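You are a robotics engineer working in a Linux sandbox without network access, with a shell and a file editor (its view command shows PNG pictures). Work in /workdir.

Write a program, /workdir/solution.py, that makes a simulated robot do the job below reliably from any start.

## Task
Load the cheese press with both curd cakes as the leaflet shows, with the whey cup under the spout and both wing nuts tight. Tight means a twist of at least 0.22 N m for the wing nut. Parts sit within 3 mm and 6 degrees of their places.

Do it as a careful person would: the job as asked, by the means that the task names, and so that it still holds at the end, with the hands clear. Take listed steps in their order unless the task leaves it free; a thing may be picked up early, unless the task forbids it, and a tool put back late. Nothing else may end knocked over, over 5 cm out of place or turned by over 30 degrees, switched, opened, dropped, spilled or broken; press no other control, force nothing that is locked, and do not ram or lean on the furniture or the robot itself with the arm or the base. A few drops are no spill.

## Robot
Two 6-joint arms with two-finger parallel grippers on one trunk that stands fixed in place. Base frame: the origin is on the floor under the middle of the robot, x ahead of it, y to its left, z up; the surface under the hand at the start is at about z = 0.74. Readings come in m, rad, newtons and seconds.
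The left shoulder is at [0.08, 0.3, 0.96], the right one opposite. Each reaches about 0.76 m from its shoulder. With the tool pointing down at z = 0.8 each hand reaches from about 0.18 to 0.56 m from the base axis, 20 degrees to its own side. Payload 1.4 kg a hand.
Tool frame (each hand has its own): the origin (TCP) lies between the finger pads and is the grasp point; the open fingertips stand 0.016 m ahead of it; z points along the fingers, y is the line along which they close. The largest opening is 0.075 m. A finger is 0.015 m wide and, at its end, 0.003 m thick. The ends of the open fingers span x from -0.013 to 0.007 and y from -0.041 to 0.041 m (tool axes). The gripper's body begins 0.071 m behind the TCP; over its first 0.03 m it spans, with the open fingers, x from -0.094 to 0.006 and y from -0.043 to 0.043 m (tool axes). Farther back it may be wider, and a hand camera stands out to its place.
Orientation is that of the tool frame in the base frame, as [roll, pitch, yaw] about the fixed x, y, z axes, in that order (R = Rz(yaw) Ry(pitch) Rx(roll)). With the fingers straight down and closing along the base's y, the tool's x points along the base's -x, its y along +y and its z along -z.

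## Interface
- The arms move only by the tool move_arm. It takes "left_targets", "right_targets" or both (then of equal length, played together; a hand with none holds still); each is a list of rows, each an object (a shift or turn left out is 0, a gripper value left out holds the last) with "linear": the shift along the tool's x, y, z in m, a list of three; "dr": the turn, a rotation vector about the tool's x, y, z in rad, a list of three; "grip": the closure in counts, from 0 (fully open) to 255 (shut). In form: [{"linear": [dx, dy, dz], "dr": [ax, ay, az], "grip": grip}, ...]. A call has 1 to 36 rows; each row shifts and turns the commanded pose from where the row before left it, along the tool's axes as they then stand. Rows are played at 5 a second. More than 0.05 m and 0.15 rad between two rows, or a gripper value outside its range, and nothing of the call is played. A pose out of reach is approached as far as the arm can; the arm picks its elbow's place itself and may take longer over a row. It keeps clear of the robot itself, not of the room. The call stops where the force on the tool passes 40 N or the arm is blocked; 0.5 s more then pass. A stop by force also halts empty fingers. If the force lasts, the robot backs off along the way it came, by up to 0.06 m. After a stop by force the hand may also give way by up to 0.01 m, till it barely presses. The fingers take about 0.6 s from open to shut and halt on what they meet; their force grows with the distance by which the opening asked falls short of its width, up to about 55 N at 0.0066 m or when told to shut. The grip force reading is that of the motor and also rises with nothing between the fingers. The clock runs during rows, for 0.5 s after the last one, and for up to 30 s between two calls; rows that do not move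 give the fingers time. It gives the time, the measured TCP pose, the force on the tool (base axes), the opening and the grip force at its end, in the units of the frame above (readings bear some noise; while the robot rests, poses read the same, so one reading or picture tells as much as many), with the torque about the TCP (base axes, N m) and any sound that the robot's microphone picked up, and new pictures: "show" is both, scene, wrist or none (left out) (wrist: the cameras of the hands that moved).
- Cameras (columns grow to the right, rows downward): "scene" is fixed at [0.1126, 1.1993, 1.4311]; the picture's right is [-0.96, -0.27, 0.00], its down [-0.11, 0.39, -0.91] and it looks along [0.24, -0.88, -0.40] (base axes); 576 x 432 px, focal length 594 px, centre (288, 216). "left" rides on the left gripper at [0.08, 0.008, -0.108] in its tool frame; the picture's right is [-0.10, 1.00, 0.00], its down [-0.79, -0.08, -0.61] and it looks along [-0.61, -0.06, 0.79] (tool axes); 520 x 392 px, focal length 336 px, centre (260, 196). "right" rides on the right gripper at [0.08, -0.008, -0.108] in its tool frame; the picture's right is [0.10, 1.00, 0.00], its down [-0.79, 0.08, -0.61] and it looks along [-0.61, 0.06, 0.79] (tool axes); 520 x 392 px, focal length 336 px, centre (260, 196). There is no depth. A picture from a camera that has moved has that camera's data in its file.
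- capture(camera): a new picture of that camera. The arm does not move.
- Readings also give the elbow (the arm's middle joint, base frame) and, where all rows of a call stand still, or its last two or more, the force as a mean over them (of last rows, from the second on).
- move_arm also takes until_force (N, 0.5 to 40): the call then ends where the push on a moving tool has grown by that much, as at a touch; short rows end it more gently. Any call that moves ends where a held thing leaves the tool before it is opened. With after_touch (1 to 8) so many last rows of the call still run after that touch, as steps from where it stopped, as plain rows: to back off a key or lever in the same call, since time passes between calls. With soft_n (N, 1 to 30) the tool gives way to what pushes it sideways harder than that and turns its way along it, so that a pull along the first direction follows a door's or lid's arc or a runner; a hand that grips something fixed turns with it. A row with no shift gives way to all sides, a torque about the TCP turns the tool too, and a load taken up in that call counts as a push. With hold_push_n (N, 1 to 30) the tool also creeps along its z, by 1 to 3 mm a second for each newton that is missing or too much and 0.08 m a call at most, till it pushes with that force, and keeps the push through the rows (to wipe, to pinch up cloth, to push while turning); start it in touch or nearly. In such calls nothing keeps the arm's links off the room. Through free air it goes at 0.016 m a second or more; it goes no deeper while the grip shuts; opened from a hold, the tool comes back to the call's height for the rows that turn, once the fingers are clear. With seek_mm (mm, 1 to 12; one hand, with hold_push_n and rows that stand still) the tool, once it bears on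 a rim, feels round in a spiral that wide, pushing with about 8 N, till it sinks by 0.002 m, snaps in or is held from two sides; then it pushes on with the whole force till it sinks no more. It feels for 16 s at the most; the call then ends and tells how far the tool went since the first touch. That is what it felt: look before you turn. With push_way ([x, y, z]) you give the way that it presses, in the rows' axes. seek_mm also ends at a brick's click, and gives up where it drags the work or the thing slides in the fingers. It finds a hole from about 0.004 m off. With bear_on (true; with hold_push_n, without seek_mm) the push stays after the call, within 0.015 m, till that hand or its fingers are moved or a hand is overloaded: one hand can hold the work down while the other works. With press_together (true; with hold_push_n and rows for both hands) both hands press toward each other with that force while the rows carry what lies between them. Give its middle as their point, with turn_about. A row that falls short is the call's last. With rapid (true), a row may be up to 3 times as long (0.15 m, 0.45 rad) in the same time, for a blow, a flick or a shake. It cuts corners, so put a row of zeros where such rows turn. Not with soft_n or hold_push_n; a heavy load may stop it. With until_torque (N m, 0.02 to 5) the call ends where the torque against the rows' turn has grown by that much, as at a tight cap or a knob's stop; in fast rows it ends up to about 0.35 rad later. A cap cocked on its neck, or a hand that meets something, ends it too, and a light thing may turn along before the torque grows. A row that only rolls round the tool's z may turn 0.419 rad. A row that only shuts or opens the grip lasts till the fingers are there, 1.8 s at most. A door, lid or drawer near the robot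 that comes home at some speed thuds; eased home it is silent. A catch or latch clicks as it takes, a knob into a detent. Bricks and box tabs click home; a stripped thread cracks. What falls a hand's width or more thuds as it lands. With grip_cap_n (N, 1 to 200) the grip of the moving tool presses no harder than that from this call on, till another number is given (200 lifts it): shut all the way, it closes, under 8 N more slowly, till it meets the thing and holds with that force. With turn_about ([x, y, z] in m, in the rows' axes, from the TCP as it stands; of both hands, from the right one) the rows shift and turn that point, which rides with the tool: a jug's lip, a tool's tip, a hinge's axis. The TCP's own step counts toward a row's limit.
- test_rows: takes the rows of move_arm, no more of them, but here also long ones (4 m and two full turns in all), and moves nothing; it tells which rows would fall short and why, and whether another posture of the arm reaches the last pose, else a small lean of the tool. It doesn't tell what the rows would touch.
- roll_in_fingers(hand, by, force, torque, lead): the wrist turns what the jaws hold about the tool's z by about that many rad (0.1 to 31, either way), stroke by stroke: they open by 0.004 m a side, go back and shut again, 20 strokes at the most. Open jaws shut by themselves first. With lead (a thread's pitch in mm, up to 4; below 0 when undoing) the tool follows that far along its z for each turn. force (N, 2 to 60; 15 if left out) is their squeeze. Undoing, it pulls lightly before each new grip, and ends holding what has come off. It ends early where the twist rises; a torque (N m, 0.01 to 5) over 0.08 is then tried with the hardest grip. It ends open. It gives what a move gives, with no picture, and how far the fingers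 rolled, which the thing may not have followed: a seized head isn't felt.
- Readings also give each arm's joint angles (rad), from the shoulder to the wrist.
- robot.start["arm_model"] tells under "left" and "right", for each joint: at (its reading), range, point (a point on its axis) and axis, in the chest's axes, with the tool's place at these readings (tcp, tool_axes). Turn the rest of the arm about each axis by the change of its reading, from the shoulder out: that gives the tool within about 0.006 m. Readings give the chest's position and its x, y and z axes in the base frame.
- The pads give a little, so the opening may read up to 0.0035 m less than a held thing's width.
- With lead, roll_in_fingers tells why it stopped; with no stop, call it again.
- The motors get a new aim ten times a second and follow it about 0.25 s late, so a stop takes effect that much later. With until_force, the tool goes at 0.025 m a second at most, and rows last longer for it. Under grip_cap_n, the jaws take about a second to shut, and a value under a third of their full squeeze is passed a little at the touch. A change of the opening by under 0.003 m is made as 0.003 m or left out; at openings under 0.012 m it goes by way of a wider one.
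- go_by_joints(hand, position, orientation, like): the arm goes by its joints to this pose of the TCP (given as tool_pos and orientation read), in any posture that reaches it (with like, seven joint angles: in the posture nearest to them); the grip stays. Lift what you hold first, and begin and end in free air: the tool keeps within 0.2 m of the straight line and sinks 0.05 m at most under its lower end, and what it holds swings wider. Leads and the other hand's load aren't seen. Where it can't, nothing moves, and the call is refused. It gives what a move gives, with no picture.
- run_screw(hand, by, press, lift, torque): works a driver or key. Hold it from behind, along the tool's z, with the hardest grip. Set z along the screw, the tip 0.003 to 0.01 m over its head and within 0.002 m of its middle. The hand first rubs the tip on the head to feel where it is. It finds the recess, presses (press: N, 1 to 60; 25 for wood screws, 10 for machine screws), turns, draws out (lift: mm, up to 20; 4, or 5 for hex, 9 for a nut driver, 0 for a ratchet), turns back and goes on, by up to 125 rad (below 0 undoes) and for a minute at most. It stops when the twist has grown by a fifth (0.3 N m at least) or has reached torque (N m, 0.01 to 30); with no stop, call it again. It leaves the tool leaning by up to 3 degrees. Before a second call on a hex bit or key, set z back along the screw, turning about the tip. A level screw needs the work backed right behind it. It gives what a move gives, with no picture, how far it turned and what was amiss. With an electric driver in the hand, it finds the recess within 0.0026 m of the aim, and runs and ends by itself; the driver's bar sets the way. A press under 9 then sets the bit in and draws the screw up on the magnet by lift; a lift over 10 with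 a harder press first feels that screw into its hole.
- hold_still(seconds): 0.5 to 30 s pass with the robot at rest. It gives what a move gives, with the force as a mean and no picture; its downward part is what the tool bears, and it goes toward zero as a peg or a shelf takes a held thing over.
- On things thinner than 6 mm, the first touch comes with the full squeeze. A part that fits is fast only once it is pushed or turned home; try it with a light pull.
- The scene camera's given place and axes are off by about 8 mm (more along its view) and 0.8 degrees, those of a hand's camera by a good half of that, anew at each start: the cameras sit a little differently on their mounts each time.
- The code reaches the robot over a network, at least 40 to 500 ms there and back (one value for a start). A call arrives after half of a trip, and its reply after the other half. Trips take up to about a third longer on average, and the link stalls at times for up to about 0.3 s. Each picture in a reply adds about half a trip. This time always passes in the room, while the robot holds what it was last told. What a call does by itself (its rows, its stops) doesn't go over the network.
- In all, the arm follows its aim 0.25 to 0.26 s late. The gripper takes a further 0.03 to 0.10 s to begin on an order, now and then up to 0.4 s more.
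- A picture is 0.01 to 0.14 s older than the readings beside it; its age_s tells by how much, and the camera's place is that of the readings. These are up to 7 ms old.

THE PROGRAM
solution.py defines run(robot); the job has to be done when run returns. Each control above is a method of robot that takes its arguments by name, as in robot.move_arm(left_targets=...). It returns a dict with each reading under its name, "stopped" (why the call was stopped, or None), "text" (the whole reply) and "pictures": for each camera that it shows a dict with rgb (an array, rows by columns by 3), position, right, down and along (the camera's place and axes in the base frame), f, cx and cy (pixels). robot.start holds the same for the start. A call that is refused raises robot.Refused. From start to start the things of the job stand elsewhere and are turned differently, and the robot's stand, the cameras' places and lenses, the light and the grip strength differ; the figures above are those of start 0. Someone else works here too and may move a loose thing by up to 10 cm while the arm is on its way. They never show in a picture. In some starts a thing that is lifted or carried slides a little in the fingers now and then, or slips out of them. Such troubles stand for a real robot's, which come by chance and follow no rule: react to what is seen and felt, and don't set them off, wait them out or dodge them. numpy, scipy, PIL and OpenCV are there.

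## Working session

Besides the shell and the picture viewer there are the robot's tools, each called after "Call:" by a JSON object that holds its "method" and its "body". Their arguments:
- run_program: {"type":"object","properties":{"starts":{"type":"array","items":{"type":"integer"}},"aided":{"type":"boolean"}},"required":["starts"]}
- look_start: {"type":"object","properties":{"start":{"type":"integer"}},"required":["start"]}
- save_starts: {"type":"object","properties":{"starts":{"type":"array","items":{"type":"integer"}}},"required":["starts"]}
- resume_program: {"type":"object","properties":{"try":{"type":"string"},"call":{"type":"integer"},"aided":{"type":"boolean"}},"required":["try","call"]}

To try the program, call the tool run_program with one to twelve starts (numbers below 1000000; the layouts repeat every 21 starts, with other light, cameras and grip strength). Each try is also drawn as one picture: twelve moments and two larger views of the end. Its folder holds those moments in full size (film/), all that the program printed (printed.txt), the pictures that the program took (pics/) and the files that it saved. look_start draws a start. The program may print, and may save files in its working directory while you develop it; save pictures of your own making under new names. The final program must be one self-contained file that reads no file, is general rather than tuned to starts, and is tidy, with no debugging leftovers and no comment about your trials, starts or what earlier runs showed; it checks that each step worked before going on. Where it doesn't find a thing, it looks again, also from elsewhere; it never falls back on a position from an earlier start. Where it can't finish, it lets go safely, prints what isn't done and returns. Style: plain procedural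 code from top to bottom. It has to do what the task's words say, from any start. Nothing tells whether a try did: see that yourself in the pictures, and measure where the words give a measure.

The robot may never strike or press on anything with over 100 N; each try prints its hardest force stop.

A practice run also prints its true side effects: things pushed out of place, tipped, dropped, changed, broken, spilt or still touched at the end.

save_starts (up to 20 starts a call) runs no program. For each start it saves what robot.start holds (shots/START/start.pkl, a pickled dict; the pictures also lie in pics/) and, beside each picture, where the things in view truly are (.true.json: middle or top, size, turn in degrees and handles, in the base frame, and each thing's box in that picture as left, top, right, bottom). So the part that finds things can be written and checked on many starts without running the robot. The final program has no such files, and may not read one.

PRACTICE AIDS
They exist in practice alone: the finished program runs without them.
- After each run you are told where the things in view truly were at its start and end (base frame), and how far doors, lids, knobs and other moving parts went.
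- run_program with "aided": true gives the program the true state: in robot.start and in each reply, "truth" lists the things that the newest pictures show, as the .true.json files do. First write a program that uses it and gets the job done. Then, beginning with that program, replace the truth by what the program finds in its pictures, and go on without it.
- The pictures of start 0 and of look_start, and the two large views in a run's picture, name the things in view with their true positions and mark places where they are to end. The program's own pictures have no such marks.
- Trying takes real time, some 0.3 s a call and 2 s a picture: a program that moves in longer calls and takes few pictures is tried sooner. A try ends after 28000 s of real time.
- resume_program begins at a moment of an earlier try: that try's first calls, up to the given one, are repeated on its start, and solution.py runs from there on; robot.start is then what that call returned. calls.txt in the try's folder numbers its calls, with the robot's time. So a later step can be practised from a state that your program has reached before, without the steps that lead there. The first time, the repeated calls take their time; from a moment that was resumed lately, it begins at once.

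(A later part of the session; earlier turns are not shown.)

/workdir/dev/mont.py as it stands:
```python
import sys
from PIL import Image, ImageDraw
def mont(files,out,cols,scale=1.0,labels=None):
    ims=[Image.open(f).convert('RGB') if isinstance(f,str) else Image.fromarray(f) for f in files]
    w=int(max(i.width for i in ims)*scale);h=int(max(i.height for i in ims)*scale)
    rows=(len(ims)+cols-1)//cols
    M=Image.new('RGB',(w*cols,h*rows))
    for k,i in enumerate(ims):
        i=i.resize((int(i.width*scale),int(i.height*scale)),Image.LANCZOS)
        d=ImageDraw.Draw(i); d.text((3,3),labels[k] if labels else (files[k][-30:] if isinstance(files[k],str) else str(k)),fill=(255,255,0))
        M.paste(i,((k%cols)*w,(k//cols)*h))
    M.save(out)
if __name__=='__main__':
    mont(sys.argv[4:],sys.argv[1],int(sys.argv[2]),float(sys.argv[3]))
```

```bash
cd /workdir/dev; cat src/45_search.py src/50_motion.py
```

```text
# ---------------------------------------------------------------- searching the table

CELL = 0.003
PLAN = np.stack(np.meshgrid(np.arange(0.15, 0.85, CELL), np.arange(-0.7, 0.7, CELL), indexing='ij'), -1)


def rectangle(x, y, z):
    return np.array([(x, y, z), (-x, y, z), (-x, -y, z), (x, -y, z), (x, y, z)])


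def pattern(lines, colour, spots, period=0.0):
    """What marks a part from above: level edges, spots of a colour, and its turn of symmetry."""
    points, ways = along_lines(lines, sum(norm(np.diff(line, axis=0), axis=1).sum() for line in lines) / 48)
    return Record(points=points, ways=ways, colour=colour, spots=np.array(spots, float), period=period)


PATTERNS = dict(
    press=pattern([rectangle(0.058, 0.125, BED), rectangle(0.1245, 0.135, 0.0085)[1:3],
                   circle(CUP_X, 0, 0.028, 0.0145)], 'warm', rectangle(0.04, 0.08, BED), np.pi / 2),
    board=pattern([rectangle(0.085, 0.045, 0.012)], 'warm', rectangle(0.078, 0.038, 0.012), np.pi),
    cake=pattern([circle(0, 0, 0.0245, 0.044)], 'white', circle(0, 0, 0.016, 0.045, 6)),
    mould=pattern([circle(0, 0, 0.0285, 0.070)], 'cold', circle(0, 0, 0.02, 0.070, 6)),
    follower=pattern([circle(0, 0, 0.026, 0.0115), circle(0, 0, 0.011, 0.054)], 'warm',
                     np.vstack([circle(0, 0, 0.02, 0.0115, 5), circle(0, 0, 0.006, 0.054, 3)])),
    bar=pattern([rectangle(0.12, 0.016, 0.016)], 'warm', [(x, 0.008, 0.016) for x in np.linspace(-0.113, 0.113, 7)], np.pi),
    pan=pattern([rectangle(0.0422, 0.0815, 0.018), *[circle(0, s * MOULD_Y, 0.032, 0.005) for s in SIDES],
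                 *[np.array([(-0.074, s * 0.01, 0.011), (-0.043, s * 0.01, 0.011)]) for s in SIDES]],
                'cold', rectangle(0.03, 0.06, 0.005), 2 * np.pi),
    cup=pattern([circle(0, 0, 0.0215, 0.044)], 'cold', circle(0, 0, 0.014, 0.044, 6)),
    nut=pattern([circle(0, 0, 0.009, 0.012), rectangle(0.02, 0.002, 0.018)], 'warm',
                [(x, 0, 0.012) for x in (-0.016, -0.009, 0.009, 0.016)], np.pi))
STANDING = np.array([0.004, 0.004, 0.0001, 0.0005, 0.0005, 0.06])


def plan_layers(views, height, colour):
    """Edges in eight directions and a colour, as the views show them on a level plane."""
    sums = np.zeros((WAYS + 2, *PLAN.shape[:2]), np.float32)
    cells = np.dstack([PLAN, np.full(PLAN.shape[:2], height)])
    for view in views:
        ahead = carry(inv(camera_of(view)), cells)
        pixels = project(view, ahead)
        shown = (ahead[..., 2] > 0.06) & in_picture(view, pixels, 3) & (ahead[..., 2] < 0.6)
        for shape, at in hand_parts(view.opening)[:3]:
            to_part = inv(at) @ mount_of(view.arm)
            shown[shown] = ~covered(shape, carry(to_part, ahead[shown]), to_part[:3, 3], 0.0015)
        column, row = np.round(pixels[shown]).astype(int).T
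        by_x, by_y = [rate[shown] for rate in np.gradient(pixels, axis=(0, 1))]
        weight = np.minimum(np.abs(by_x[:, 0] * by_y[:, 1] - by_x[:, 1] * by_y[:, 0]) / 10, 1)
        for way, angle in enumerate(np.arange(WAYS) * np.pi / WAYS):
            tangent = by_x * np.cos(angle) + by_y * np.sin(angle)
            sums[way][shown] += weight * view.maps[1, way_index(tangent[:, ::-1] * (-1, 1)), row, column]
        sums[WAYS][shown] += weight * view.colours[colour][row, column]
        sums[-1][shown] += weight
    sums[:WAYS] += 0.005
    sums[WAYS] += 0.02
    return np.pad(sums[:-1] / (sums[-1] + 0.04), ((0, 0), (64, 64), (64, 64)))


def likely_places(views, kind, floor, allowed):
    """The places where the pattern of a part matches best."""
    marks = PATTERNS[kind]
    layers = {z: plan_layers(views, floor + z, marks.colour)
              for z in set(np.r_[marks.points[:, 2], marks.spots[:, 2]].round(4))}

    def mean_at(points, channels):
        total = 0
        for (i, j), z, channel in zip(np.round(points[:, :2] / CELL).astype(int) + 64, points[:, 2].round(4), channels):
            total = total + layers[z][channel, i:i + PLAN.shape[0], j:j + PLAN.shape[1]]
        return total / len(points)

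    count = int(marks.period * norm(marks.points[:, :2], axis=1).max() / 0.005) + 1
    yaws = (np.arange(count) - count // 2) * marks.period / count
    best, best_yaw = np.zeros(PLAN.shape[:2]), np.zeros(PLAN.shape[:2])
    for yaw in yaws:
        turned = upright(0, 0, 0, yaw)
        score = (mean_at(carry(turned, marks.points), way_index(carry(turned, marks.ways)))
                 * mean_at(carry(turned, marks.spots), [WAYS] * len(marks.spots)) * allowed)
        best_yaw[score > best] = yaw
        best = np.maximum(best, score)
    places = []
    for _ in range(7):
        cell = np.unravel_index(best.argmax(), best.shape)
        if best[cell] > 0.06:
            places.append((best[cell], upright(*PLAN[cell], floor, best_yaw[cell])))
        best[norm(PLAN - PLAN[cell], axis=2) < 0.012] = 0
    return places


def judge_place(views, kind, pose, slack, apart_from):
    """Fit the whole model at a likely place; gives how well it matches and the better place."""
    prior = np.diag(np.square(slack * np.array([0.004, 0.004, 0.002, 0.008, 0.008, 0.04])))
    fits = []
    for view in sorted(views, key=lambda view: norm(camera_of(view)[:3, 3] - pose[:3, 3])):
        seen = inv(camera_of(view)) @ pose
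        if seen[2, 3] > 0.05 and len(fits) < 4:
            fit = fit_edges(view, SHAPES[kind], seen, prior, blockers(view, apart_from, False))
            if fit:
                fits.append((fit, camera_of(view) @ fit.pose))
    if not fits:
        return 0.0, pose
    weights = np.array([fit.count for fit, _ in fits])
    share = weights @ [fit.share for fit, _ in fits] / (weights.sum() + 12)
    found = max(fits, key=lambda pair: pair[0].count * pair[0].share)[1]
    return share, upright(*found[:2, 3], pose[2, 3], yaw_of(found))


def search(views, kind, floor=TABLE, within=2.0, slack=1.0, apart_from=None):
    """Places of a kind of part where nothing else is known to stand, the clearest first.
    A thing that is missed is sought within some way of where it was."""
    allowed = np.ones(PLAN.shape[:2], np.float32)
    if apart_from:
        allowed *= norm(PLAN - place_of(apart_from)[:2, 3], axis=2) < within
    cells = np.c_[PLAN.reshape(-1, 2), np.full(allowed.size, floor + 0.004)]
    for thing in world.things:
        if thing is not apart_from and not thing.holder:
            local = carry(inv(thing.pose), cells)
            inside = ((local > thing.shape.low - (0.006, 0.006, 0)) & (local < thing.shape.high + (0.006, 0.006, 0))).all(1)
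            allowed[inside.reshape(allowed.shape)] = 0
    found = []
    for score, pose in likely_places(views, kind, floor, allowed):
        share, pose = judge_place(views, kind, pose, slack, apart_from)
        found.append(Record(share=share, pose=pose, score=score * share))
    return sorted(found, key=lambda place: -place.score)


# ---------------------------------------------------------------- moving

def play(arm, aims, grip=None, **options):
    """Send joint aims as rows, in as many calls as it takes."""
    rows = []
    for aim in aims:
        ends = chain(arm, np.array([arm.aim, aim]))[0]
        whole = inv(ends[0]) @ ends[1]
        parts = int(max(norm(whole[:3, 3]) / 0.047, norm(turn_of(whole)) / 0.14)) + 1
        poses = chain(arm, np.linspace(arm.aim, aim, parts + 1))[0]
        rows += [dict(linear=step[:3, 3].tolist(), dr=turn_of(step).tolist()) for step in inv(poses[:-1]) @ poses[1:]]
        arm.aim = aim
    if grip is not None:
        rows[0]['grip'] = grip
    for part in np.array_split(rows, (len(rows) + 35) // 36):
        take_reading(world.robot.move_arm(**{arm.name + '_targets': list(part)}, **options))
        if world.reading['stopped']:
            arm.aim = arm.q
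        if world.reading['stopped'] and grip is None:
            raise Trouble(f"the {arm.name} arm was stopped: {world.reading['stopped']}")


def drive_terms(arm, q, way):
    lever, one = gravity_levers(arm, q), np.ones_like(q)
    load = -WEIGHTS[arm.held.kind] * gravity_levers(arm, q, arm.held.pose[:3, 3]) if arm.held else 0 * q
    return np.stack([one, lever, q - (0, 0.4, 1.5, 0.6, 1.57, 0), load, way * one, way * np.abs(lever), one, way * one], -1)


def led(arm, q, way):
    """The aim that brings the joints to q, where each moves the given way."""
    return q + (drive_terms(arm, q, way) * arm.drive).sum(-1)


def refresh_drive(arm, terms, kept):
    """Forget some terms of the lead, in part."""
    scale = np.ones((6, 8))
    scale[:, terms] = np.reshape(kept, (-1, 1))
    arm.drive = DRIVE_USUAL + (arm.drive - DRIVE_USUAL) * scale
    arm.drive_cov = (arm.drive_cov * scale[:, None] * scale[..., None]
                     + np.eye(8) * ((1 - scale ** 2) * DRIVE_SPREAD ** 2)[:, None])


def learn_drive(arm, aim, way, stuck):
    terms = drive_terms(arm, arm.q, way) * np.abs(way)[:, None]
    spread = np.einsum('jab,jb->ja', arm.drive_cov, terms)
    gain = spread / ((spread * terms).sum(1) + 0.0012 ** 2)[:, None]
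    arm.drive += gain * (aim + 0.002 * way * stuck - led(arm, arm.q, way))[:, None]
    arm.drive_cov -= gain[..., None] * spread[:, None]


def follow(arm, path, step=0.025, free=True, **options):
    """Go through true joint angles.  Each aim leads by the friction of the joints that move,
    and the last one lets them rest; what is missed in free air improves that lead."""
    goals = [arm.q] + [q - joint_errors(arm, q) for q in path]
    change = np.abs(goals[-1] - goals[0])
    refresh_drive(arm, slice(6, 8), 0.96 * np.exp(-change / 0.2 - norm(change) / 0.8))
    aims, way = [], np.zeros(6)
    for start, end in zip(goals, goals[1:]):
        before, way = way, np.where(np.abs(end - start) > 0.0008, np.sign(end - start), 0)
        if (way != before).any():
            aims.append(led(arm, start, 0.75 * way))
        ends = chain(arm, np.array([start, end]))[0]
        whole = inv(ends[0]) @ ends[1]
        count = int(max(norm(whole[:3, 3]), 0.25 * norm(turn_of(whole))) / step) + 1
        aims += list(led(arm, np.linspace(start, end, count + 1)[1:], way))
    play(arm, aims + aims[-1:] * 2 + [led(arm, goals[-1], 0)], **options)
    if free:
        if np.abs(goals[-1] - arm.q).max() > 0.08:
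            raise Trouble(f'the {arm.name} arm did not get to where it was sent')
        learn_drive(arm, aims[-1], way, arm.q == goals[0])


def straight(arm, pose):
    """Joint angles along the straight way of the tool to a pose."""
    now = tool_of(arm)
    shift, turn = pose[:3, 3] - now[:3, 3], turn_of(pose @ inv(now))
    count = int(max(norm(shift), 0.2 * norm(turn)) / 0.02) + 1
    poses = [frame(now[:3, 3] + part * shift, part * turn) @ shifted(now, -now[:3, 3])
             for part in np.arange(1, count + 1) / count]
    path, room = solve_joints(arm, poses, joints_of(arm))
    if room.min() < -0.5:
        raise Trouble(f'the {arm.name} arm cannot reach that far')
    return path


def slide(arm, shift, step=0.012, **options):
    follow(arm, straight(arm, shifted(tool_of(arm), shift)), step, **options)


def settle(arm, goal, point, within, weights=(1, 1, 0.5, 0.05, 0.05, 0.03), tries=8):
    """Bring a frame that rides on the tool to its goal, with few joints and those that slip least."""
    for attempt in range(tries + 1):
        pose, rates = chain(arm, joints_of(arm))
        now = pose @ point
        miss = np.r_[goal[:3, 3] - now[:3, 3], turn_of(goal @ inv(now))] * weights
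        if norm(miss) < within or attempt == tries:
            return norm(miss) < 2 * within
        rates[:3] += np.cross(rates[3:].T, now[:3, 3] - pose[:3, 3]).T
        rates *= np.array(weights)[:, None]
        choices = []
        for used in (np.arange(1, 64)[:, None] >> np.arange(6)) & 1:
            part = rates * used
            change = np.linalg.solve(part.T @ part + 1e-5 * np.eye(6), part.T @ miss)
            choices.append((norm(part @ change - miss) ** 2 + (0.0013 * norm(part)) ** 2, change))
        cost, change = min(choices, key=lambda choice: choice[0])
        if cost > 1.5 * norm(miss) ** 2 or np.abs(change).max() < 0.0008:
            return norm(miss) < 2 * within
        follow(arm, [joints_of(arm) + change], 0.012)


def set_grip(arm, opening, force=200):
    count = int(np.clip(round(255 * (1 - opening / OPEN)), 0, 255))
    play(arm, [arm.aim] * 3, count, grip_cap_n=force)


# ---------------------------------------------------------------- keeping clear

SHELF = model(box(-0.15, 0.19, -0.42, 0.42, TABLE, 0.88, ''), step=0.1)
ROOM = 0.03


def hand_skin(opening):
    return np.vstack([carry(at, shape.skin) for shape, at in hand_parts(opening)])


def moving_skin(arm):
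    load = [carry(arm.held.pose, arm.held.shape.skin)] if arm.held else []
    return np.vstack([hand_skin(arm.opening)] + load)


def obstacles(arm, *apart_from):
    """What an arm may run into, as shapes with their poses."""
    found = [(t.shape, place_of(t)) for t in world.things if t is not arm.held and all(t is not a for a in apart_from)]
    for other in world.arms:
        if other is not arm:
            found += [(shape, tool_of(other) @ at) for shape, at in hand_parts(other.opening)]
    return found + [(SHELF, np.eye(4))]


def clearance(poses, skin, around):
    """For each tool pose, the gap between the skin and the table or the obstacles, up to ROOM."""
    points = carry(poses, skin)
    gap = np.minimum(points[..., 2].min(1) - TABLE, ROOM)
    for shape, at in around:
        corners = carry(at, np.stack(np.meshgrid(*zip(shape.low, shape.high)), -1).reshape(-1, 3))
        which, point = np.nonzero(((points > corners.min(0) - ROOM) & (points < corners.max(0) + ROOM)).all(2))
        np.minimum.at(gap, which, distance(shape, carry(inv(at), points[which, point])))
    return gap


def plan_route(arm, goal, margin):
    """Shortest clear way to joint angles, through places above and short of both ends."""
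    ends = np.array([joints_of(arm), goal])
    anchors = chain(arm, np.linspace(*ends, 3))[0]
    places = []
    for anchor in anchors:
        inward, backward = unit(np.array([arm.base - anchor[:3, 3], -anchor[:3, 2] - anchor[:3, 0]]) * (1, 1, 0))
        places += [shifted(anchor, up * UP + back) for up in (0, 0.04, 0.09, 0.15, 0.22)
                   for back in (0 * UP, 0.05 * inward, 0.11 * inward, 0.18 * inward, 0.09 * backward) if up or back.any()]
    nodes, room = solve_joints(arm, places)
    nodes = np.vstack([ends, nodes[room > 0]])
    skin, around = moving_skin(arm), obstacles(arm)
    marks = carry(chain(arm, nodes)[0], np.array([(0, 0, 0), (0.1, 0, -0.1), (-0.05, 0.1, -0.1)]))
    lengths = norm(marks[:, None] - marks, axis=3).max(2)
    at_ends = clearance(anchors[::2], skin, around)

    def clear(a, b):
        poses = chain(arm, np.linspace(nodes[a], nodes[b], int(lengths[a, b] / 0.012) + 2))[0]
        away = norm(poses[:, None, :3, 3] - anchors[::2, :3, 3], axis=2)
        wanted = np.minimum((at_ends - 0.002 + 0.1 * away).min(1), margin)
        return all((clearance(poses[k::3], skin, around) > wanted[k::3]).all() for k in (2, 1, 0) if k < len(poses))

    queue, reached = [(0.0, 0.0, [0])], set()
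    while queue:
        _, cost, route = heapq.heappop(queue)
        node = route[-1]
        if node in reached or (node and not clear(*route[-2:])):
            continue
        if node == 1:
            return nodes[route[1:]]
        reached.add(node)
        for onward in set(range(len(nodes))) - reached:
            total = cost + lengths[node, onward] + 0.04
            heapq.heappush(queue, (total + 1.3 * lengths[onward, 1], total, route + [onward]))
    return None


def travel(arm, pose):
    goal, room = solve_joints(arm, pose)
    if room[0] < -0.5:
        raise Trouble(f'the {arm.name} arm cannot reach that far')
    for margin in (0.022, 0.012):
        route = plan_route(arm, goal[0], margin)
        if route is not None:
            return follow(arm, route)
    raise Trouble(f'the {arm.name} arm finds no clear way')
```

```bash
cd /workdir/dev; cat src/60_look.py src/70_plan.py src/80_handle.py src/90_job.py
```

```text
# ---------------------------------------------------------------- looking

def take_view(arm):
    return make_view(arm, world.robot.capture(camera=arm.name)['pictures'][arm.name])


def look(arm, *heeded):
    """Measure all that the hand's camera shows, and note how clearly each thing is seen."""
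    view = take_view(arm)
    first = [thing for thing in world.things if thing.kind == 'press' or thing.holder or thing in heeded]
    for thing in first:
        thing.share = measure(view, thing, 0.5, True)
    for thing in world.things:
        if thing not in first:
            thing.share = measure(view, thing)
    return view


def around_shoulder(arm, bearing, reach, height, turn, lean, spin=0.0):
    """A tool pose by its place from the shoulder; angles count toward the robot's middle."""
    heading = -arm.side * bearing
    position = (arm.base[0] + reach * np.cos(heading), arm.base[1] + reach * np.sin(heading), height)
    return leaning(position, heading - arm.side * turn, lean, arm.side * spin)


PRESS_VIEWS = ((0.72, 0.40, 1.00, -0.45, 0.25), (0.62, 0.36, 0.98, 0.0, 0.15), (0.25, 0.40, 0.99, 0.75, 0.35),
               (0.75, 0.42, 0.96, -0.55, 0.7), (0.45, 0.37, 0.95, 0.1, 0.65, 0.3))
TABLE_VIEWS = ((0.30, 0.24, 0.99, 0.0, 0.0), (0.15, 0.44, 0.97, -0.1, 0.2), (-0.25, 0.44, 0.97, 0.0, 0.2),
               (-0.45, 0.27, 0.98, 0.0, 0.0), (-0.05, 0.33, 0.98, 0.0, 0.05))
REST = (-0.05, 0.30, 0.98, 0.0, 0.3)


def survey():
    """Calibrate each arm on the press, and take pictures of the table."""
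    views = []
    for arm in world.arms:
        measure_fingers(take_view(arm))
        slide(arm, 0.1 * UP, 0.025)
        for spot in PRESS_VIEWS + TABLE_VIEWS:
            follow(arm, solve_joints(arm, around_shoulder(arm, *spot))[0])
            views.append(take_view(arm))
            measure_fingers(views[-1])
            if not world.things:
                for place in sorted(search(views[-1:], 'press', slack=4), key=lambda place: -place.share)[:1]:
                    if place.share > 0.65:
                        add_thing('press', place.pose, STANDING * (6, 6, 1, 1, 1, 1))
            if world.things:
                measure(views[-1], world.things[0], 0.65)
        follow(arm, solve_joints(arm, around_shoulder(arm, *REST))[0])
    return views


PARTS = dict(board=1, cake=2, mould=2, follower=2, bar=1, pan=1, cup=1, nut=2)


def all_of(kind):
    return [thing for thing in world.things if thing.kind == kind]


def find_parts(views):
    for kind, count in PARTS.items():
        for place in search(views, kind, TABLE + 0.012 * (kind == 'cake')):
            if len(all_of(kind)) < count and place.pose[0, 3] < 0.72 and all(
                    norm(t.pose[:2, 3] - place.pose[:2, 3]) > 0.03 for t in all_of(kind)):
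                add_thing(kind, place.pose, STANDING)


def reachable(arm, poses):
    """The first of some poses that the arm reaches with room to spare."""
    poses = np.array(poses)
    fine = (solve_joints(arm, poses)[1] > 0) & (clearance(poses, moving_skin(arm), obstacles(arm)) > 0.015)
    return poses[fine.argmax()] if fine.any() else poses[-1]


def overlook(arm, point, aside):
    """A tool pose from which the camera shows the table around a point."""
    heading = np.arctan2(*(point - arm.base)[1::-1]) + aside
    return reachable(arm, [leaning((0, 0, 0), heading, lean) + shifted(np.zeros((4, 4)), (
        point[0] - short * np.cos(heading), point[1] - short * np.sin(heading), height))
        for height in (0.92, 0.96, 1.0) for short, lean in ((0.07, 0.05), (0.13, 0.25), (0.2, 0.45), (0.28, 0.6))])


def spot(thing, views, within, least):
    """Search views for a thing that is not where it was."""
    floors = (TABLE, TABLE + 0.012) if thing.kind == 'cake' else (TABLE,)
    places = [place for floor in floors for place in search(views, thing.kind, floor, within, apart_from=thing)]
    best = max([place for place in places if place.share > least], key=lambda place: place.score, default=None)
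    if best:
        reset_thing(thing, best.pose, STANDING)
    return best is not None


def find_again(arm, thing):
    """Look for a thing from above its last place, then from the sides of that."""
    point, views = place_of(thing)[:3, 3], []
    for aside, step in ((0, (0, 0, 0)), (0.5, (0.08, 0, 0)), (-0.5, (-0.08, 0, 0)), (0, (0, 0.1, 0)), (0, (0, -0.1, 0))):
        try:
            travel(arm, overlook(arm, point + step, aside))
        except Trouble:
            continue
        views.append(look(arm))
        if spot(thing, views, 0.12 + 0.04 * len(views), 0.64):
            return
    raise Trouble(f'the {thing.kind} cannot be found')


def begin(robot):
    world.robot, world.reading, world.cov, world.things = robot, robot.start, np.zeros((0, 0)), []
    world.arms = [make_arm('left', 1), make_arm('right', -1)]
    correct(np.zeros(len(world.cov)))
    take_reading(robot.start)


# ---------------------------------------------------------------- choosing grips

PAD = np.array([0.003, 0, 0.014])
ANY = np.radians(np.arange(-180, 180, 10))
LEANS = np.radians(np.arange(10, 66, 5))
BACK = 0.045


def hold(point, width, force, headings=ANY, spare=0.020, squeeze=0.0):
    """A way to hold a part: where the pads go, and from which sides of it the fingers may come."""
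    return Record(point=np.array(point, float), width=width, force=force, headings=np.array(headings),
                  opening=min(width + spare, OPEN), squeeze=squeeze)


HOLDS = dict(
    cup=[hold((0, 0, 0.024), 0.0488, 12)],
    pan=[hold((-0.056, 0, 0.0058), 0.0238, 200, [0])],
    mould=[hold((0, 0, 0.048), 0.0592, 10)],
    cake=[hold((0, 0, 0.035), 0.051, 3, squeeze=0.005)],
    follower=[hold((0, 0, 0.034), 0.022, 25)],
    bar=[hold((s * -0.055, 0, 0.0058), 0.032, 200, [np.pi * (s < 0)]) for s in SIDES],
    nut=[hold((0, 0, 0.0052), 0.018, 30, np.radians([-10, 0, 10, 170, 180, 190]), 0.024),
         hold((0, 0, 0.009), 0.044, 20, np.radians([-90, 90]))])


def grip_pose(way, heading, lean):
    """The tool in the frame of the part that it holds."""
    return leaning(way.point, heading, lean) @ frame(-PAD)


def backed(pose, by):
    return pose @ frame((0, 0, -by))


def grip_costs(arm, thing, place, way, grips, rise, opening):
    """How awkward each grip is where the thing stands at a place, comes from above or goes up."""
    poses = place @ grips
    stops = np.stack([poses, backed(poses, BACK / 2), backed(poses, BACK), shifted(poses, rise * UP)], 1)
    room = np.full(len(poses), -1.0)
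    ahead = np.einsum('ni,ni->n', poses[:, :2, 2], unit(poses[:, :2, 3] - arm.base[:2])) > -0.15
    if ahead.any():
        room[ahead] = solve_joints(arm, stops[ahead])[1].reshape(-1, 4).min(1)
    costs = np.full(len(poses), np.inf)
    fit = room > 0
    if fit.any():
        skin, around = hand_skin(opening), obstacles(arm, thing)
        tips = skin[:, 2] > -0.012
        stops = stops[fit].reshape(-1, 4, 4)
        body = clearance(stops, skin[~tips], around).reshape(-1, 4).min(1)
        body = np.minimum(body, 0.005 + clearance(poses[fit], skin[skin[:, 2] < -0.06], [(thing.shape, place)]))
        ends = clearance(stops, skin[tips], around).reshape(-1, 4).min(1)
        cost = 0.15 / (room[fit] + 0.1) + (0.007 / np.maximum(body, 1e-4)) ** 2 + 0.003 / np.maximum(ends, 1e-4)
        costs[fit] = np.where((body > 0.003) & (ends > 0.001), cost, np.inf)
    return costs


def plan_move(arm, thing, start, goal, rise, ways=None, turns=None):
    """The best grip to carry a thing from one place to another, and how it is turned there."""
    plans = []
    for way in ways or HOLDS[thing.kind]:
        grips = np.array([grip_pose(way, heading, lean) for lean in LEANS for heading in way.headings])
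        taking = grip_costs(arm, thing, start, way, grips, 0.025, way.opening).reshape(len(LEANS), -1)
        taking += 0.4 * (LEANS[:, None] - 0.55) ** 2
        if turns is None and len(way.headings) == len(ANY):
            putting = grip_costs(arm, thing, goal, way, grips, rise, way.width + 0.010).reshape(taking.shape)
            options = [(k, taking[k].argmin(), putting[k].min(), ANY[putting[k].argmin()] - ANY[taking[k].argmin()])
                       for k in range(len(LEANS))]
        else:
            options = []
            for turn in (0,) if turns is None else turns:
                putting = grip_costs(arm, thing, goal @ upright(0, 0, 0, turn), way, grips, rise, way.width + 0.010)
                k, side = np.unravel_index((taking + putting.reshape(taking.shape)).argmin(), taking.shape)
                options.append((k, side, putting.reshape(taking.shape)[k, side], turn))
        plans += [Record(arm=arm, way=way, grip=grip_pose(way, way.headings[side], LEANS[k]), turn=turn,
                         cost=taking[k, side] + cost) for k, side, cost, turn in options]
    return min(plans, key=lambda plan: plan.cost)


# ---------------------------------------------------------------- taking and putting

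LEVEL = (1, 1, 0.5, 0.025, 0.025, 0.002)
SQUARE = (1, 1, 0.5, 0.04, 0.04, 0.06)
GRIPPED = np.array([0.0004, 0.001, 0.0004, 0.008, 0.02, 0.008])
RELEASED = np.array([0.0008, 0.0008, 0.0015, 0.02, 0.02, 0.01])


def sight(arm, thing, *heeded):
    look(arm, thing, *heeded)
    if not thing.share:
        raise Trouble(f'the {thing.kind} is not where it was')


def shut_on(arm, thing, way):
    if way.squeeze:
        set_grip(arm, way.width - 0.001, way.force)
    set_grip(arm, 0, way.force)
    if abs(arm.opening - way.width + max(way.squeeze, 0.001)) > 0.004:
        raise Trouble(f'the fingers missed the {thing.kind}')
    hand_over(thing, arm)
    refresh_drive(arm, slice(3, 4), 0)
    thing.pose = shifted(thing.pose, (0, -carry(thing.pose, way.point[None])[0, 1], 0))
    loosen(thing, GRIPPED, inv(thing.pose))
    if way.squeeze:
        thing.shape = squeezed(thing.shape, thing.pose[1, :3], arm.opening / way.width)


def rise(arm, by):
    """Lift straight up, also under a load that is heavier than thought."""
    goal = shifted(tool_of(arm), by * UP)
    for _ in range(4):
        follow(arm, straight(arm, goal), 0.012)
        if (goal - tool_of(arm))[2, 3] < 0.005:
            return
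    raise Trouble(f'the {arm.name} arm does not come up')


def take(thing, plan):
    arm, way = plan.arm, plan.way
    set_grip(arm, way.opening)
    grip = thing.pose @ plan.grip
    travel(arm, reachable(arm, [shifted(backed(grip, back), up * UP) for back in (0.10, 0.07, BACK) for up in (0.04, 0.02, 0)]))
    sight(arm, thing)
    travel(arm, backed(thing.pose @ plan.grip, BACK))
    sight(arm, thing)
    follow(arm, straight(arm, shifted(thing.pose @ plan.grip, 0.004 * UP)), 0.012)
    sight(arm, thing)
    settle(arm, thing.pose @ plan.grip @ frame(PAD), frame(PAD), 0.001, (1, 1, 1, 0.04, 0.04, 0.04), 5)
    shut_on(arm, thing, way)
    rise(arm, 0.025)
    sight(arm, thing)


def sinking(arm, thing):
    """How the thing moves for each metre that it sinks when the shoulder alone lowers the arm."""
    pose, rates = chain(arm, joints_of(arm))
    rate = rates[:3, 1] + np.cross(rates[3:, 1], place_of(thing)[:3, 3] - pose[:3, 3])
    return rate / -rate[2], np.eye(6)[1] / -rate[2]


def line_up(arm, thing, base, mouth, gap, within, weights):
    """Hold a thing just over the mouth of its seat."""
    for _ in range(5):
        sight(arm, thing, base)
        goal = shifted(mouth(), -gap * sinking(arm, thing)[0])
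        if settle(arm, goal, thing.pose, within, weights, 0) and norm((place_of(thing) - goal)[:2, 3]) < 1.3 * within:
            return
        settle(arm, goal, thing.pose, 0.8 * within, weights, 4)


def let_go(arm, thing, way):
    set_grip(arm, way.width + 0.010)
    hand_over(thing, None)
    loosen(thing, RELEASED)


def put(thing, plan, seat):
    """Lower a held thing into its seat, let go and draw back."""
    arm = plan.arm

    def at(height):
        base = seat.base.pose if seat.base else np.eye(4)
        point = carry(base @ seat.pose, height * UP[None])[0]
        return upright(*point, yaw_of(base @ seat.pose) + plan.turn)

    travel(arm, at(seat.mouth + 0.015) @ frame((-seat.front, 0, 0)) @ inv(thing.pose))
    if seat.front:
        sight(arm, thing, seat.base)
        settle(arm, at(seat.mouth + 0.015) @ frame((-seat.front, 0, 0)), thing.pose, 0.002, SQUARE, 3)
        follow(arm, straight(arm, at(seat.mouth + 0.012) @ inv(thing.pose)), 0.012)
    for attempt in range(4):
        line_up(arm, thing, seat.base, lambda: at(seat.mouth), 0.0025, seat.within, SQUARE if thing.kind == 'pan' else LEVEL)
        entered = joints_of(arm) + sinking(arm, thing)[1] * ((place_of(thing) - at(seat.mouth))[2, 3] + 0.002)
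        depths = np.linspace(seat.mouth - 0.002, seat.until, int((seat.mouth - seat.until) / 0.012) + 2)[1:]
        path = solve_joints(arm, [at(depth) @ inv(thing.pose) for depth in depths], entered)[0]
        follow(arm, [entered, *path], 0.004, free=False)
        look(arm)
        if (place_of(thing) - at(max(seat.until, 0)))[2, 3] < min(0.5 * (seat.mouth - max(seat.until, 0)), 0.006):
            break
        rise(arm, max((at(seat.mouth + 0.006) - place_of(thing))[2, 3], 0.008))
    else:
        raise Trouble(f'the {thing.kind} does not go into its seat')
    let_go(arm, thing, plan.way)
    thing.pose = shifted(thing.pose, (at(0) - thing.pose)[2, 3] * UP)
    follow(arm, straight(arm, backed(tool_of(arm), BACK)), 0.012)
    look(arm, thing, seat.base)


# ---------------------------------------------------------------- the job

def seat_in(base, place, mouth, until, within, front=0.0):
    """A seat by its pose on a base, the height of its mouth, and how far down the hand goes."""
    return Record(base=base, pose=frame(place), mouth=mouth, until=until, within=within, front=front)


def load(kind, seat, arm):
    for attempt in range(4):
        goal = seat.base.pose @ seat.pose
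        plans = [(plan_move(arm, thing, thing.pose, shifted(goal, max(seat.until, 0) * UP), seat.mouth - max(seat.until, 0) + 0.015), thing)
                 for thing in all_of(kind) if not thing.done]
        plan, thing = min(plans, key=lambda pair: pair[0].cost)
        if not np.isfinite(plan.cost):
            raise Trouble(f'no way to hold the {kind}')
        try:
            take(thing, plan)
            put(thing, plan, seat)
            thing.done = True
            return thing
        except Trouble as trouble:
            print(f'Trying again: {trouble}.')
            if arm.held and arm.opening > plan.way.width - 0.01:
                raise
            if arm.held:
                hand_over(thing, None)
            set_grip(arm, OPEN)
            rise(arm, 0.04)
            find_again(arm, thing)
    raise Trouble(f'the {kind} could not be put in')
```

```bash
cd /workdir/dev; cat steps.py dv.py crop.py t_plan.py; ls ../runs; grep -n CHECKPOINT ../runs/016_start1/trace.txt; tail -5 ../runs/016_start1/calls.txt
```

```text
from dv import *
def steps():
    press=lambda:world.things[0];L=lambda:world.arms[0];R=lambda:world.arms[1]
    mould=lambda s:min(all_of('mould'),key=lambda t:-s*t.pose[1,3])
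    rest=lambda a:travel(a,around_shoulder(a,*REST))
    S=[('found',lambda:find_parts(survey())),
       ('cup',lambda:load('cup',seat_in(press(),(CUP_X,0,.0085),.006,-.004,.0006),L())),
       ('pan',lambda:load('pan',seat_in(press(),(0,0,BED),.008,-.004,.0007,.065),L()))]
    S+=[(f'mould{s}',lambda s=s:load('mould',seat_in(all_of('pan')[0],(0,s*MOULD_Y,.004),.004,-.004,.0006),L())) for s in(-1,1)]
    S+=[('restl',lambda:rest(L()))]
    S+=[(f'cake{s}',lambda s=s:load('cake',seat_in(mould(s),(0,0,.002),.068,.042,.001),R())) for s in(1,-1)]
    S+=[(f'follower{s}',lambda s=s:load('follower',seat_in(mould(s),(0,0,.047),.023,.003,.0008),R())) for s in(1,-1)]
    S+=[('stack',lambda:rest(R()))]
    return S
def go(robot,run=None,ck=None,more=(),until=None):
    try:
        if run: restore(robot,f'/workdir/runs/{run}/ck_{ck}.pkl')
        else: begin(Logged(robot))
        trace();S=steps()+list(more)
        if run: S=S[[n for n,f in S].index(ck)+1:]
        for n,f in S:
            t=f()
            if isinstance(t,Record): say('DONE',tell(t))
            checkpoint(n)
            if n==until: break
    except Exception as e:
        import traceback;tb=traceback.extract_tb(e.__traceback__);say('FAILED',repr(e),[f'{f.name}:{f.lineno}' for f in tb[1:]])
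    finally:
        world.robot.save()
# development helpers
import sys,pickle,time; sys.path.insert(0,'/workdir/dev')
import press as P
from press import *
from mont import mont
np.set_printoptions(precision=2,suppress=True,linewidth=170)
def init(start):
    world.__dict__.clear(); world.reading=start; world.cov=np.zeros((0,0)); world.things=[]
    world.arms=[make_arm('left',1),make_arm('right',-1)]; take_reading(start)
def dots(rgb,sets,s=2,box=None):
    im=cv2.resize(np.ascontiguousarray(np.clip(rgb,0,255).astype(np.uint8)),None,fx=s,fy=s,interpolation=cv2.INTER_CUBIC)
    for uv,col in sets:
        for u,v in uv:
            if abs(u)<2000 and abs(v)<2000: cv2.circle(im,(int(((u+.5)*s-.5)*16),int(((v+.5)*s-.5)*16)),14,col,-1,cv2.LINE_AA,4)
    return im if box is None else im[box[1]*s:box[3]*s,box[0]*s:box[2]*s]
def overlay_sets(view):
    sets=[]
    for t in world.things:
        seen=inv(camera_of(view))@place_of(t);p,w=visible_edges(view,t.shape,seen,blockers(view,t))
        sets.append((project(view,carry(seen,p)),(0,255,0) if t.holder else (255,0,0)))
    for sh,at in hand_parts(view.opening)[:2]:
        sets.append((project(view,carry(inv(mount_of(view.arm))@at,sh.points[::3])),(255,255,0)))
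    return sets
def overlay(view,s=2): return dots(view.image,overlay_sets(view),s)

# ---- logging robot
import os,json
class Logged:
    def __init__(s,robot,calls=0):
        s._r=robot;s.start=robot.start;s.Refused=robot.Refused;s.n=calls;s.log=[('start',{},s._slim(robot.start))];s.t0=time.time()
    def _slim(s,d):
        d=dict(d)
        if d.get('pictures'): d['pictures']={k:{**v,'rgb':np.asarray(v['rgb'],np.uint8)} for k,v in d['pictures'].items()}
        return d
    def __getattr__(s,name):
        f=getattr(s._r,name)
        def call(**kw):
            d=f(**kw);s.n+=1;s.log.append((name,kw,s._slim(d)))
            if d.get('truth'): world.truth=d['truth']
            return d
        return call
    def save(s,f='log.pkl'): pickle.dump(s.log,open(f,'wb'))
class _L:
    def __init__(s,out): s.out=out
    def write(s,x):
        if s.out or 'runs/' not in os.getcwd(): sys.stdout.write(x)
        if 'runs/' in os.getcwd(): open('trace.txt','a').write(x)
    def flush(s): sys.stdout.flush()
LOG,BOTH=_L(0),_L(1)
def say(*a):
    r=getattr(world,'robot',None)
    print(f"[{getattr(r,'n',0)} t={world.reading.get('time',0):.0f} w={time.time()-getattr(r,'t0',time.time()):.0f}]",*a,flush=True,file=LOG if a and str(a[0]).startswith(' ') or a[0]=='CHECKPOINT' else BOTH)
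def checkpoint(name):
    pickle.dump(dict({k:v for k,v in world.__dict__.items() if k!='robot'},calls=world.robot.n),open(f'ck_{name}.pkl','wb'));say('CHECKPOINT',name)
def restore(robot,f):
    d=pickle.load(open(f,'rb'));world.__dict__.clear();world.__dict__.update(d);world.robot=Logged(robot,d['calls'])
    for t in world.things: t.shape=Record(**{**vars(SHAPES[t.kind]),'squeeze':getattr(t.shape,'squeeze',np.eye(3))})
def savepic(im,name):
    os.makedirs('ov',exist_ok=True);cv2.imwrite(f'ov/{world.robot.n:04d}_{name}.jpg',im[...,::-1],[1,90])

NAMES={'whey pan':'pan','cheese mould':'mould','curd cake':'cake','wooden follower':'follower','pressure bar':'bar','whey cup':'cup','wing nut':'nut','curd board':'board'}
def true_pose(t):
    k=NAMES[t['name']];yaw=np.radians(t['yaw']+90*(k=='pan'));p=upright(*t['centre'][:2],t['foot_top_z'][0],yaw)
    return k,(p@frame((0.0155,0,0)) if k=='pan' else p)
def nearest_truth(thing):
    c=[true_pose(t)+(t,) for t in getattr(world,'truth',[]) if NAMES.get(t['name'])==thing.kind]
    return min(c,key=lambda x:norm(x[1][:3,3]-place_of(thing)[:3,3]))[2] if c else None
def tell(thing):
    t=nearest_truth(thing);p=place_of(thing);c=carry(p,((thing.shape.low+thing.shape.high)/2)[None])[0]
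    return f"{thing.kind} est {(c*1e3).round(1)} yaw {np.degrees(yaw_of(p)):.1f} tilt {np.degrees(tilt_of(p)):.1f}"+(f" | true {np.array(t['centre'])*1e3} yaw {t['yaw']} tilt {t['tilt']}" if t else '')
def trace(pics=True):
    l0,s0,g0,lo0=P.look,P.settle,P.set_grip,P.loosen
    def look(arm,*h):
        v=l0(arm,*h);say(' look',arm.name[0],' '.join(f'{t.kind[:3]}{t.share:.2f}' for t in world.things if t.share is not None),*[tell(a.held) for a in world.arms if a.held])
        if pics: savepic(overlay(v),arm.name[0])
        return v
    def settle(arm,goal,point,*a,**k):
        n=world.robot.n;r=s0(arm,goal,point,*a,**k);now=tool_of(arm)@point
        say(' settle',r,world.robot.n-n,'calls',((now-goal)[:3,3]*1e3).round(1),(turn_of(now@inv(goal))*1e3).round());return r
    def set_grip(arm,*a,**k):
        g0(arm,*a,**k);say(' grip',a,'->',arm.opening,world.reading[arm.name+'_grasp_force'])
    def loosen(thing,spread,*a):
        if spread is P.SLIPPED or spread is P.NUDGED: say(' LOOSEN',thing.kind)
        lo0(thing,spread,*a)
    se0=P.search
    def search(views,kind,*a,**k):
        r=se0(views,kind,*a,**k);say(' search',kind,[(round(float(p.share),2),round(float(p.score),2),(p.pose[:2,3]*1e3).round().astype(int).tolist()) for p in r[:4]]);return r
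    P.search=search
    P.look,P.settle,P.set_grip,P.loosen=look,settle,set_grip,loosen
def aims_of(log,name):
    """commanded joints after each call, by integrating the rows from the start pose"""
    init(log[0][2]);arm=world.arms[name=='right'];arm.stand=np.eye(4);pose=chain(arm,arm.q)[0];q=arm.q;out=[q]
    for m,kw,r in log[1:]:
        for row in kw.get(name+'_targets',[]):
            pose=pose@frame(row.get('linear',(0,0,0)),row.get('dr',(0,0,0)));q=solve_joints(arm,pose,q)[0][0]
        if r.get('stopped'): q=np.array(r[name+'_joint angles'])[JOINTS];pose=chain(arm,q)[0]
        out.append(q)
    return arm,out
import sys
from PIL import Image
import numpy as np
from mont import mont
# crop.py cols x0 y0 x1 y1 scale files   (box in 2x overlay pixels)
c=int(sys.argv[1]);b=tuple(map(int,sys.argv[2:6]));s=float(sys.argv[6]);F=sys.argv[7:]
ims=[]
for f in F:
    a=np.array(Image.open(f).convert('RGB').crop(b)).astype(float);ims.append((255*(a/255)**.7).astype(np.uint8)[::-1,::-1].copy())
mont(ims,'/workdir/dev/m.png',c,s,[f[-22:] for f in F])
import sys,pickle,glob; sys.path.insert(0,'/workdir/dev')
from dv import *
def layout(n):
    st=pickle.load(open(f'/workdir/shots/{n}/start.pkl','rb'));init(st)
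    for a in world.arms: a.errors[:]=0;a.q=solve_joints(a,around_shoulder(a,*REST))[0][0]
    tr={}
    for f in glob.glob(f'/workdir/shots/{n}/pics/*.true.json'):
        d=json.load(open(f))
        for t in (d if isinstance(d,list) else d.get('things',d)):
            if t['name'] in NAMES: tr[t['name'],tuple(t['centre'])]=t
    add_thing('press',upright(.59 if n==14 else .537,.05*(n in(2,4,10,18)),TABLE),STANDING)
    for t in tr.values(): add_thing(*true_pose(t),STANDING)
def desc(p,start,goal):
    if not np.isfinite(p.cost): return 'NONE'
    a=start@p.grip;b=goal@upright(0,0,0,p.turn)@p.grip
    return '%s%.1f l%d h%d>%d'%(p.arm.name[0],p.cost,round(np.degrees(np.arccos(-a[2,2]))),*[round(np.degrees(np.arctan2(x[1,2],x[0,2]))) for x in(a,b)])
if __name__=='__main__':
  for n in map(int,sys.argv[1:]):
    layout(n);pr=world.things[0].pose;out=[];t0=time.time()
    of=lambda k:[t for t in world.things if t.kind==k]
    for kind,places,rise,arm in (('cup',[(CUP_X,0,.0085)],.02,0),('pan',[(0,0,.06)],.02,0),('mould',[(0,-.04,.064),(0,.04,.064)],.03,0),('cake',[(0,.04,.108),(0,-.04,.108)],.04,1),('follower',[(0,.04,.111),(0,-.04,.111)],.035,1)):
        left=of(kind)
        for pl in places:
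            goal=pr@frame(pl)
            if not left: out.append(kind+'?');continue
            ps=[(plan_move(world.arms[arm],t,t.pose,goal,rise),t) for t in left];p,t=min(ps,key=lambda x:x[0].cost)
            out.append(kind[:3]+' '+desc(p,t.pose,goal));left=[x for x in left if x is not t];t.pose=shifted(goal,(0,0,-.042*(kind=='cake')))
    print(n,' | '.join(out),round(time.time()-t0),flush=True)
002_start8
003_start8
004_start0
005_start0
006_start0
007_start0
009_start1
009_start2
009_start3
010_start1
010_start14
010_start2
011_start0
011_start1
012_start0
012_start1
012_start3
013_start0
013_start1
014_start1
015_start1
016_start1
1:[165 t=384 w=4] CHECKPOINT restl
19:[189 t=438 w=64] CHECKPOINT cake1
37:[213 t=492 w=122] CHECKPOINT cake-1
57:[235 t=541 w=177] CHECKPOINT follower1
76:[260 t=596 w=239] CHECKPOINT follower-1
77:[261 t=602 w=244] CHECKPOINT stack
257 590.9 s capture
258 593.3 s move_arm
259 596.3 s move_arm
260 596.7 s capture
261 602.0 s move_arm
```

View /workdir/start0/pics/000_scene.png

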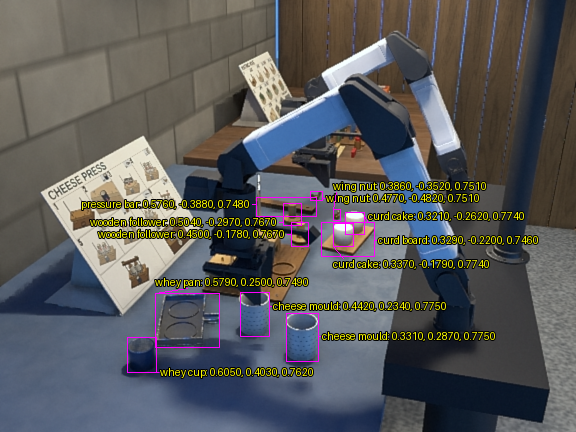

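```bash
cd /workdir; ls runs/016_start1 runs/016_start1/film; cat shots/0/pics/*right*.true.json | head -120; ls shots
```

```text
runs/016_start1:
calls.txt
ck_cake-1.pkl
ck_cake1.pkl
ck_follower-1.pkl
ck_follower1.pkl
ck_restl.pkl
ck_stack.pkl
film
film.png
log.pkl
ov
pics
printed.txt
solution.py
trace.txt

runs/016_start1/film:
00_379s.png
01_399s.png
02_421s.png
03_421s.png
04_447s.png
05_470s.png
06_497s.png
07_524s.png
08_553s.png
09_553s.png
10_584s.png
11_602s.png
{"time_s": 0.0, "things": [{"name": "whey pan", "centre": [0.579, 0.25, 0.749], "size": [0.166, 0.12, 0.018], "yaw": -70.0, "tilt": 0, "foot_top_z": [0.74, 0.758]}, {"name": "cheese mould", "centre": [0.331, 0.287, 0.775], "size": [0.059, 0.059, 0.07], "yaw": -122.0, "tilt": 0, "foot_top_z": [0.74, 0.81]}, {"name": "curd cake", "centre": [0.337, -0.179, 0.774], "size": [0.051, 0.051, 0.045], "yaw": -101.0, "tilt": 0, "foot_top_z": [0.752, 0.797], "box": [422, 0, 520, 56]}, {"name": "wooden follower", "centre": [0.45, -0.178, 0.767], "size": [0.052, 0.052, 0.054], "yaw": -63.0, "tilt": 0, "foot_top_z": [0.74, 0.794], "box": [365, 117, 434, 193]}, {"name": "cheese mould", "centre": [0.442, 0.234, 0.775], "size": [0.059, 0.059, 0.07], "yaw": -88.0, "tilt": 0, "foot_top_z": [0.74, 0.81]}, {"name": "curd cake", "centre": [0.321, -0.262, 0.774], "size": [0.051, 0.051, 0.045], "yaw": -101.0, "tilt": 0, "foot_top_z": [0.752, 0.797], "box": [320, 0, 371, 9]}, {"name": "wooden follower", "centre": [0.504, -0.297, 0.767], "size": [0.052, 0.052, 0.054], "yaw": -80.0, "tilt": 0, "foot_top_z": [0.74, 0.794], "box": [222, 161, 280, 233]}, {"name": "pressure bar", "centre": [0.576, -0.388, 0.748], "size": [0.24, 0.032, 0.016], "yaw": -9.0, "tilt": 0, "foot_top_z": [0.74, 0.756], "box": [142, 128, 187, 310]}, {"name":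 "whey cup", "centre": [0.605, 0.403, 0.762], "size": [0.049, 0.049, 0.044], "yaw": -64.0, "tilt": 0, "foot_top_z": [0.74, 0.784]}, {"name": "wing nut", "centre": [0.477, -0.482, 0.751], "size": [0.044, 0.018, 0.022], "yaw": -127.0, "tilt": 0, "foot_top_z": [0.74, 0.762], "box": [0, 130, 55, 169]}, {"name": "wing nut", "centre": [0.386, -0.352, 0.751], "size": [0.044, 0.018, 0.022], "yaw": -98.0, "tilt": 0, "foot_top_z": [0.74, 0.762], "box": [149, 29, 215, 62]}, {"name": "curd board", "centre": [0.329, -0.22, 0.746], "size": [0.17, 0.09, 0.012], "yaw": -101.0, "tilt": 0, "foot_top_z": [0.74, 0.752], "box": [246, 0, 491, 80]}]}0
1
10
11
12
13
14
15
16
17
18
19
2
20
21
22
23
3
35
4
5
56
6
7
8
9
```

```bash
cd /workdir/dev; cat t_shape4.py; echo ------; cat t_shape3.py; echo -----; cat t_rep2.py; echo ----; cat t_shape2.py
```

```text
from t_shape import *
data=load(['010_start1','010_start2','010_start14','011_start0']);ims=[]
d=load(['011_start1'])[0];data.append(([v for v in d[0] if v.n<59],d[1]))
for G in(0,):
  ims+=fitshape('cup',lambda p:model(tube(0,0,p.ri,p.ro,p.h1,p.h2,'sb'),tube(0,0,p.ri,p.rt,p.h2,p.h,'ti'),tube(0,0,0,p.ri,0,.002,''),gleam=G),dict(ri=21.7,ro=24.1,rt=24.4,h1=1.5,h2=43,h=44),data,show=8,iters=(4,3,3,2,2,2))
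mont([cv2.resize(i,None,fx=460/i.shape[1],fy=460/i.shape[1]) for i in ims],'/workdir/dev/m.png',4)
------
from t_shape import *
data=load(['010_start1','010_start2','010_start14','011_start1','011_start0']);ims=[]
G=float(sys.argv[1])
def pan(p): 
  h=p.h
  return model(
    box(-p.x, p.x, -p.y, p.y, 0, p.f, 't'),
    box(p.x-p.t, p.x, -p.y, p.y, p.f, h, 't'),
    box(-p.sx, -p.x, -p.sy, p.sy, .002, p.sf, 't'),
    *[box(-p.x, p.x, s * (p.y-p.t), s * p.y, p.f, h, 't') for s in SIDES],
    *[box(-p.x, -p.x+p.t, s * p.gy, s * p.y, p.f, h, 't') for s in SIDES],
    *[box(-p.sx, -p.x, s * (p.sy-p.st), s * p.sy, p.sf, p.sh, 't') for s in SIDES],
    *[tube(0, s * p.my, p.ri, p.ro, p.f, p.rh, 'tif') for s in SIDES],gleam=G)
ims+=fitshape('pan',pan,dict(x=43.5,y=82.8,t=2.5,h=18,sx=75.5,sy=11.5,st=2.5,sf=4,sh=12.3,f=4,ri=31,ro=34,rh=8,gy=12,my=40),data,show=4,maxd=.35,iters=(5,4,4,3,3,3,2,2,2))
mont([cv2.resize(i,None,fx=930/i.shape[1],fy=930/i.shape[1]) for i in ims],'/workdir/dev/m.png',2)
-----
# anchored replay: things at truth; some kinds left out; two rounds
import sys,pickle; sys.path.insert(0,'/workdir/dev')
from dv import *
def replay(run,skip=('pan','cup')):
    log=pickle.load(open(f'/workdir/runs/{run}/log.pkl','rb'));ck=pickle.load(open(f'/workdir/runs/{run}/ck_found.pkl','rb'))
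    init(log[0][2]);correct(np.zeros(len(world.cov)))
    add_thing('press',ck['things'][0].pose,np.array([.02,.02,1e-4,5e-4,5e-4,.05]))
    for t in log[0][2]['truth']:
        k,p=true_pose(t);add_thing(k,p,np.array([.0004,.0004,1e-4,1e-4,1e-4,.005]))
    for rnd in range(2):
      views=[]
      for n,(m,kw,r) in enumerate(log[:88] if '011' in run else log):
        if m!='capture': take_reading(r);continue
        arm=world.arms[kw['camera']=='right'];v=make_view(arm,r['pictures'][arm.name]);measure_fingers(v);v.n=n
        sh=[(t.kind,measure(v,t,.7)) for t in world.things if t.kind not in skip]
        v.cam=camera_of(v);v.block=[blockers(v,t) for t in world.things];v.maps=None;v.colours=None;views.append(v)
    pickle.dump((views,world.things),open(f'/workdir/dev/rep_{run}.pkl','wb'))
if __name__=='__main__': replay(sys.argv[1])
----
from t_shape import *
data=load(['010_start1','010_start2','010_start14']);ims=[]
ims+=fitshape('cup',lambda p:model(tube(0,0,p.ri,p.rb,0,.042,'sb'),tube(0,0,p.ri,p.ro,.042,p.h2,'t'),tube(0,0,p.ri,.0225,.042,p.h,'i')),dict(ri=22,ro=24.5,rb=24,h2=43.5,h=44),data,show=4)
ims+=fitshape('follower',lambda p:model(tube(0,0,0,p.r,p.z0,p.t),tube(0,0,0,p.rs,p.zs,p.h)),dict(r=26,z0=1,t=11.5,rs=11,zs=13.3,h=54),data,show=4)
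def nut(p):
    W=[(p.x0,p.z0),(p.x1,p.z1),(p.x2,p.z2),(p.x3,p.z3),(p.x4,p.z4),(p.x5,p.z5),(p.x6,p.z6)]
    return model(tube(0,0,p.ri,p.r,0,p.h,'tsbi'),*[block(np.vstack(f),f) for f in [[[(s*x,y,z) for x,z in W] for y in(-p.t,p.t)] for s in SIDES]])
d=dict(ri=4,r=9,h=11,t=1.8)
for i,(x,z) in enumerate(WING*1000): d[f'x{i}']=x;d[f'z{i}']=z
ims+=fitshape('nut',nut,d,data,show=8,iters=(3,3,2,2,2,2))
mont(ims,'/workdir/dev/m.png',4)
```

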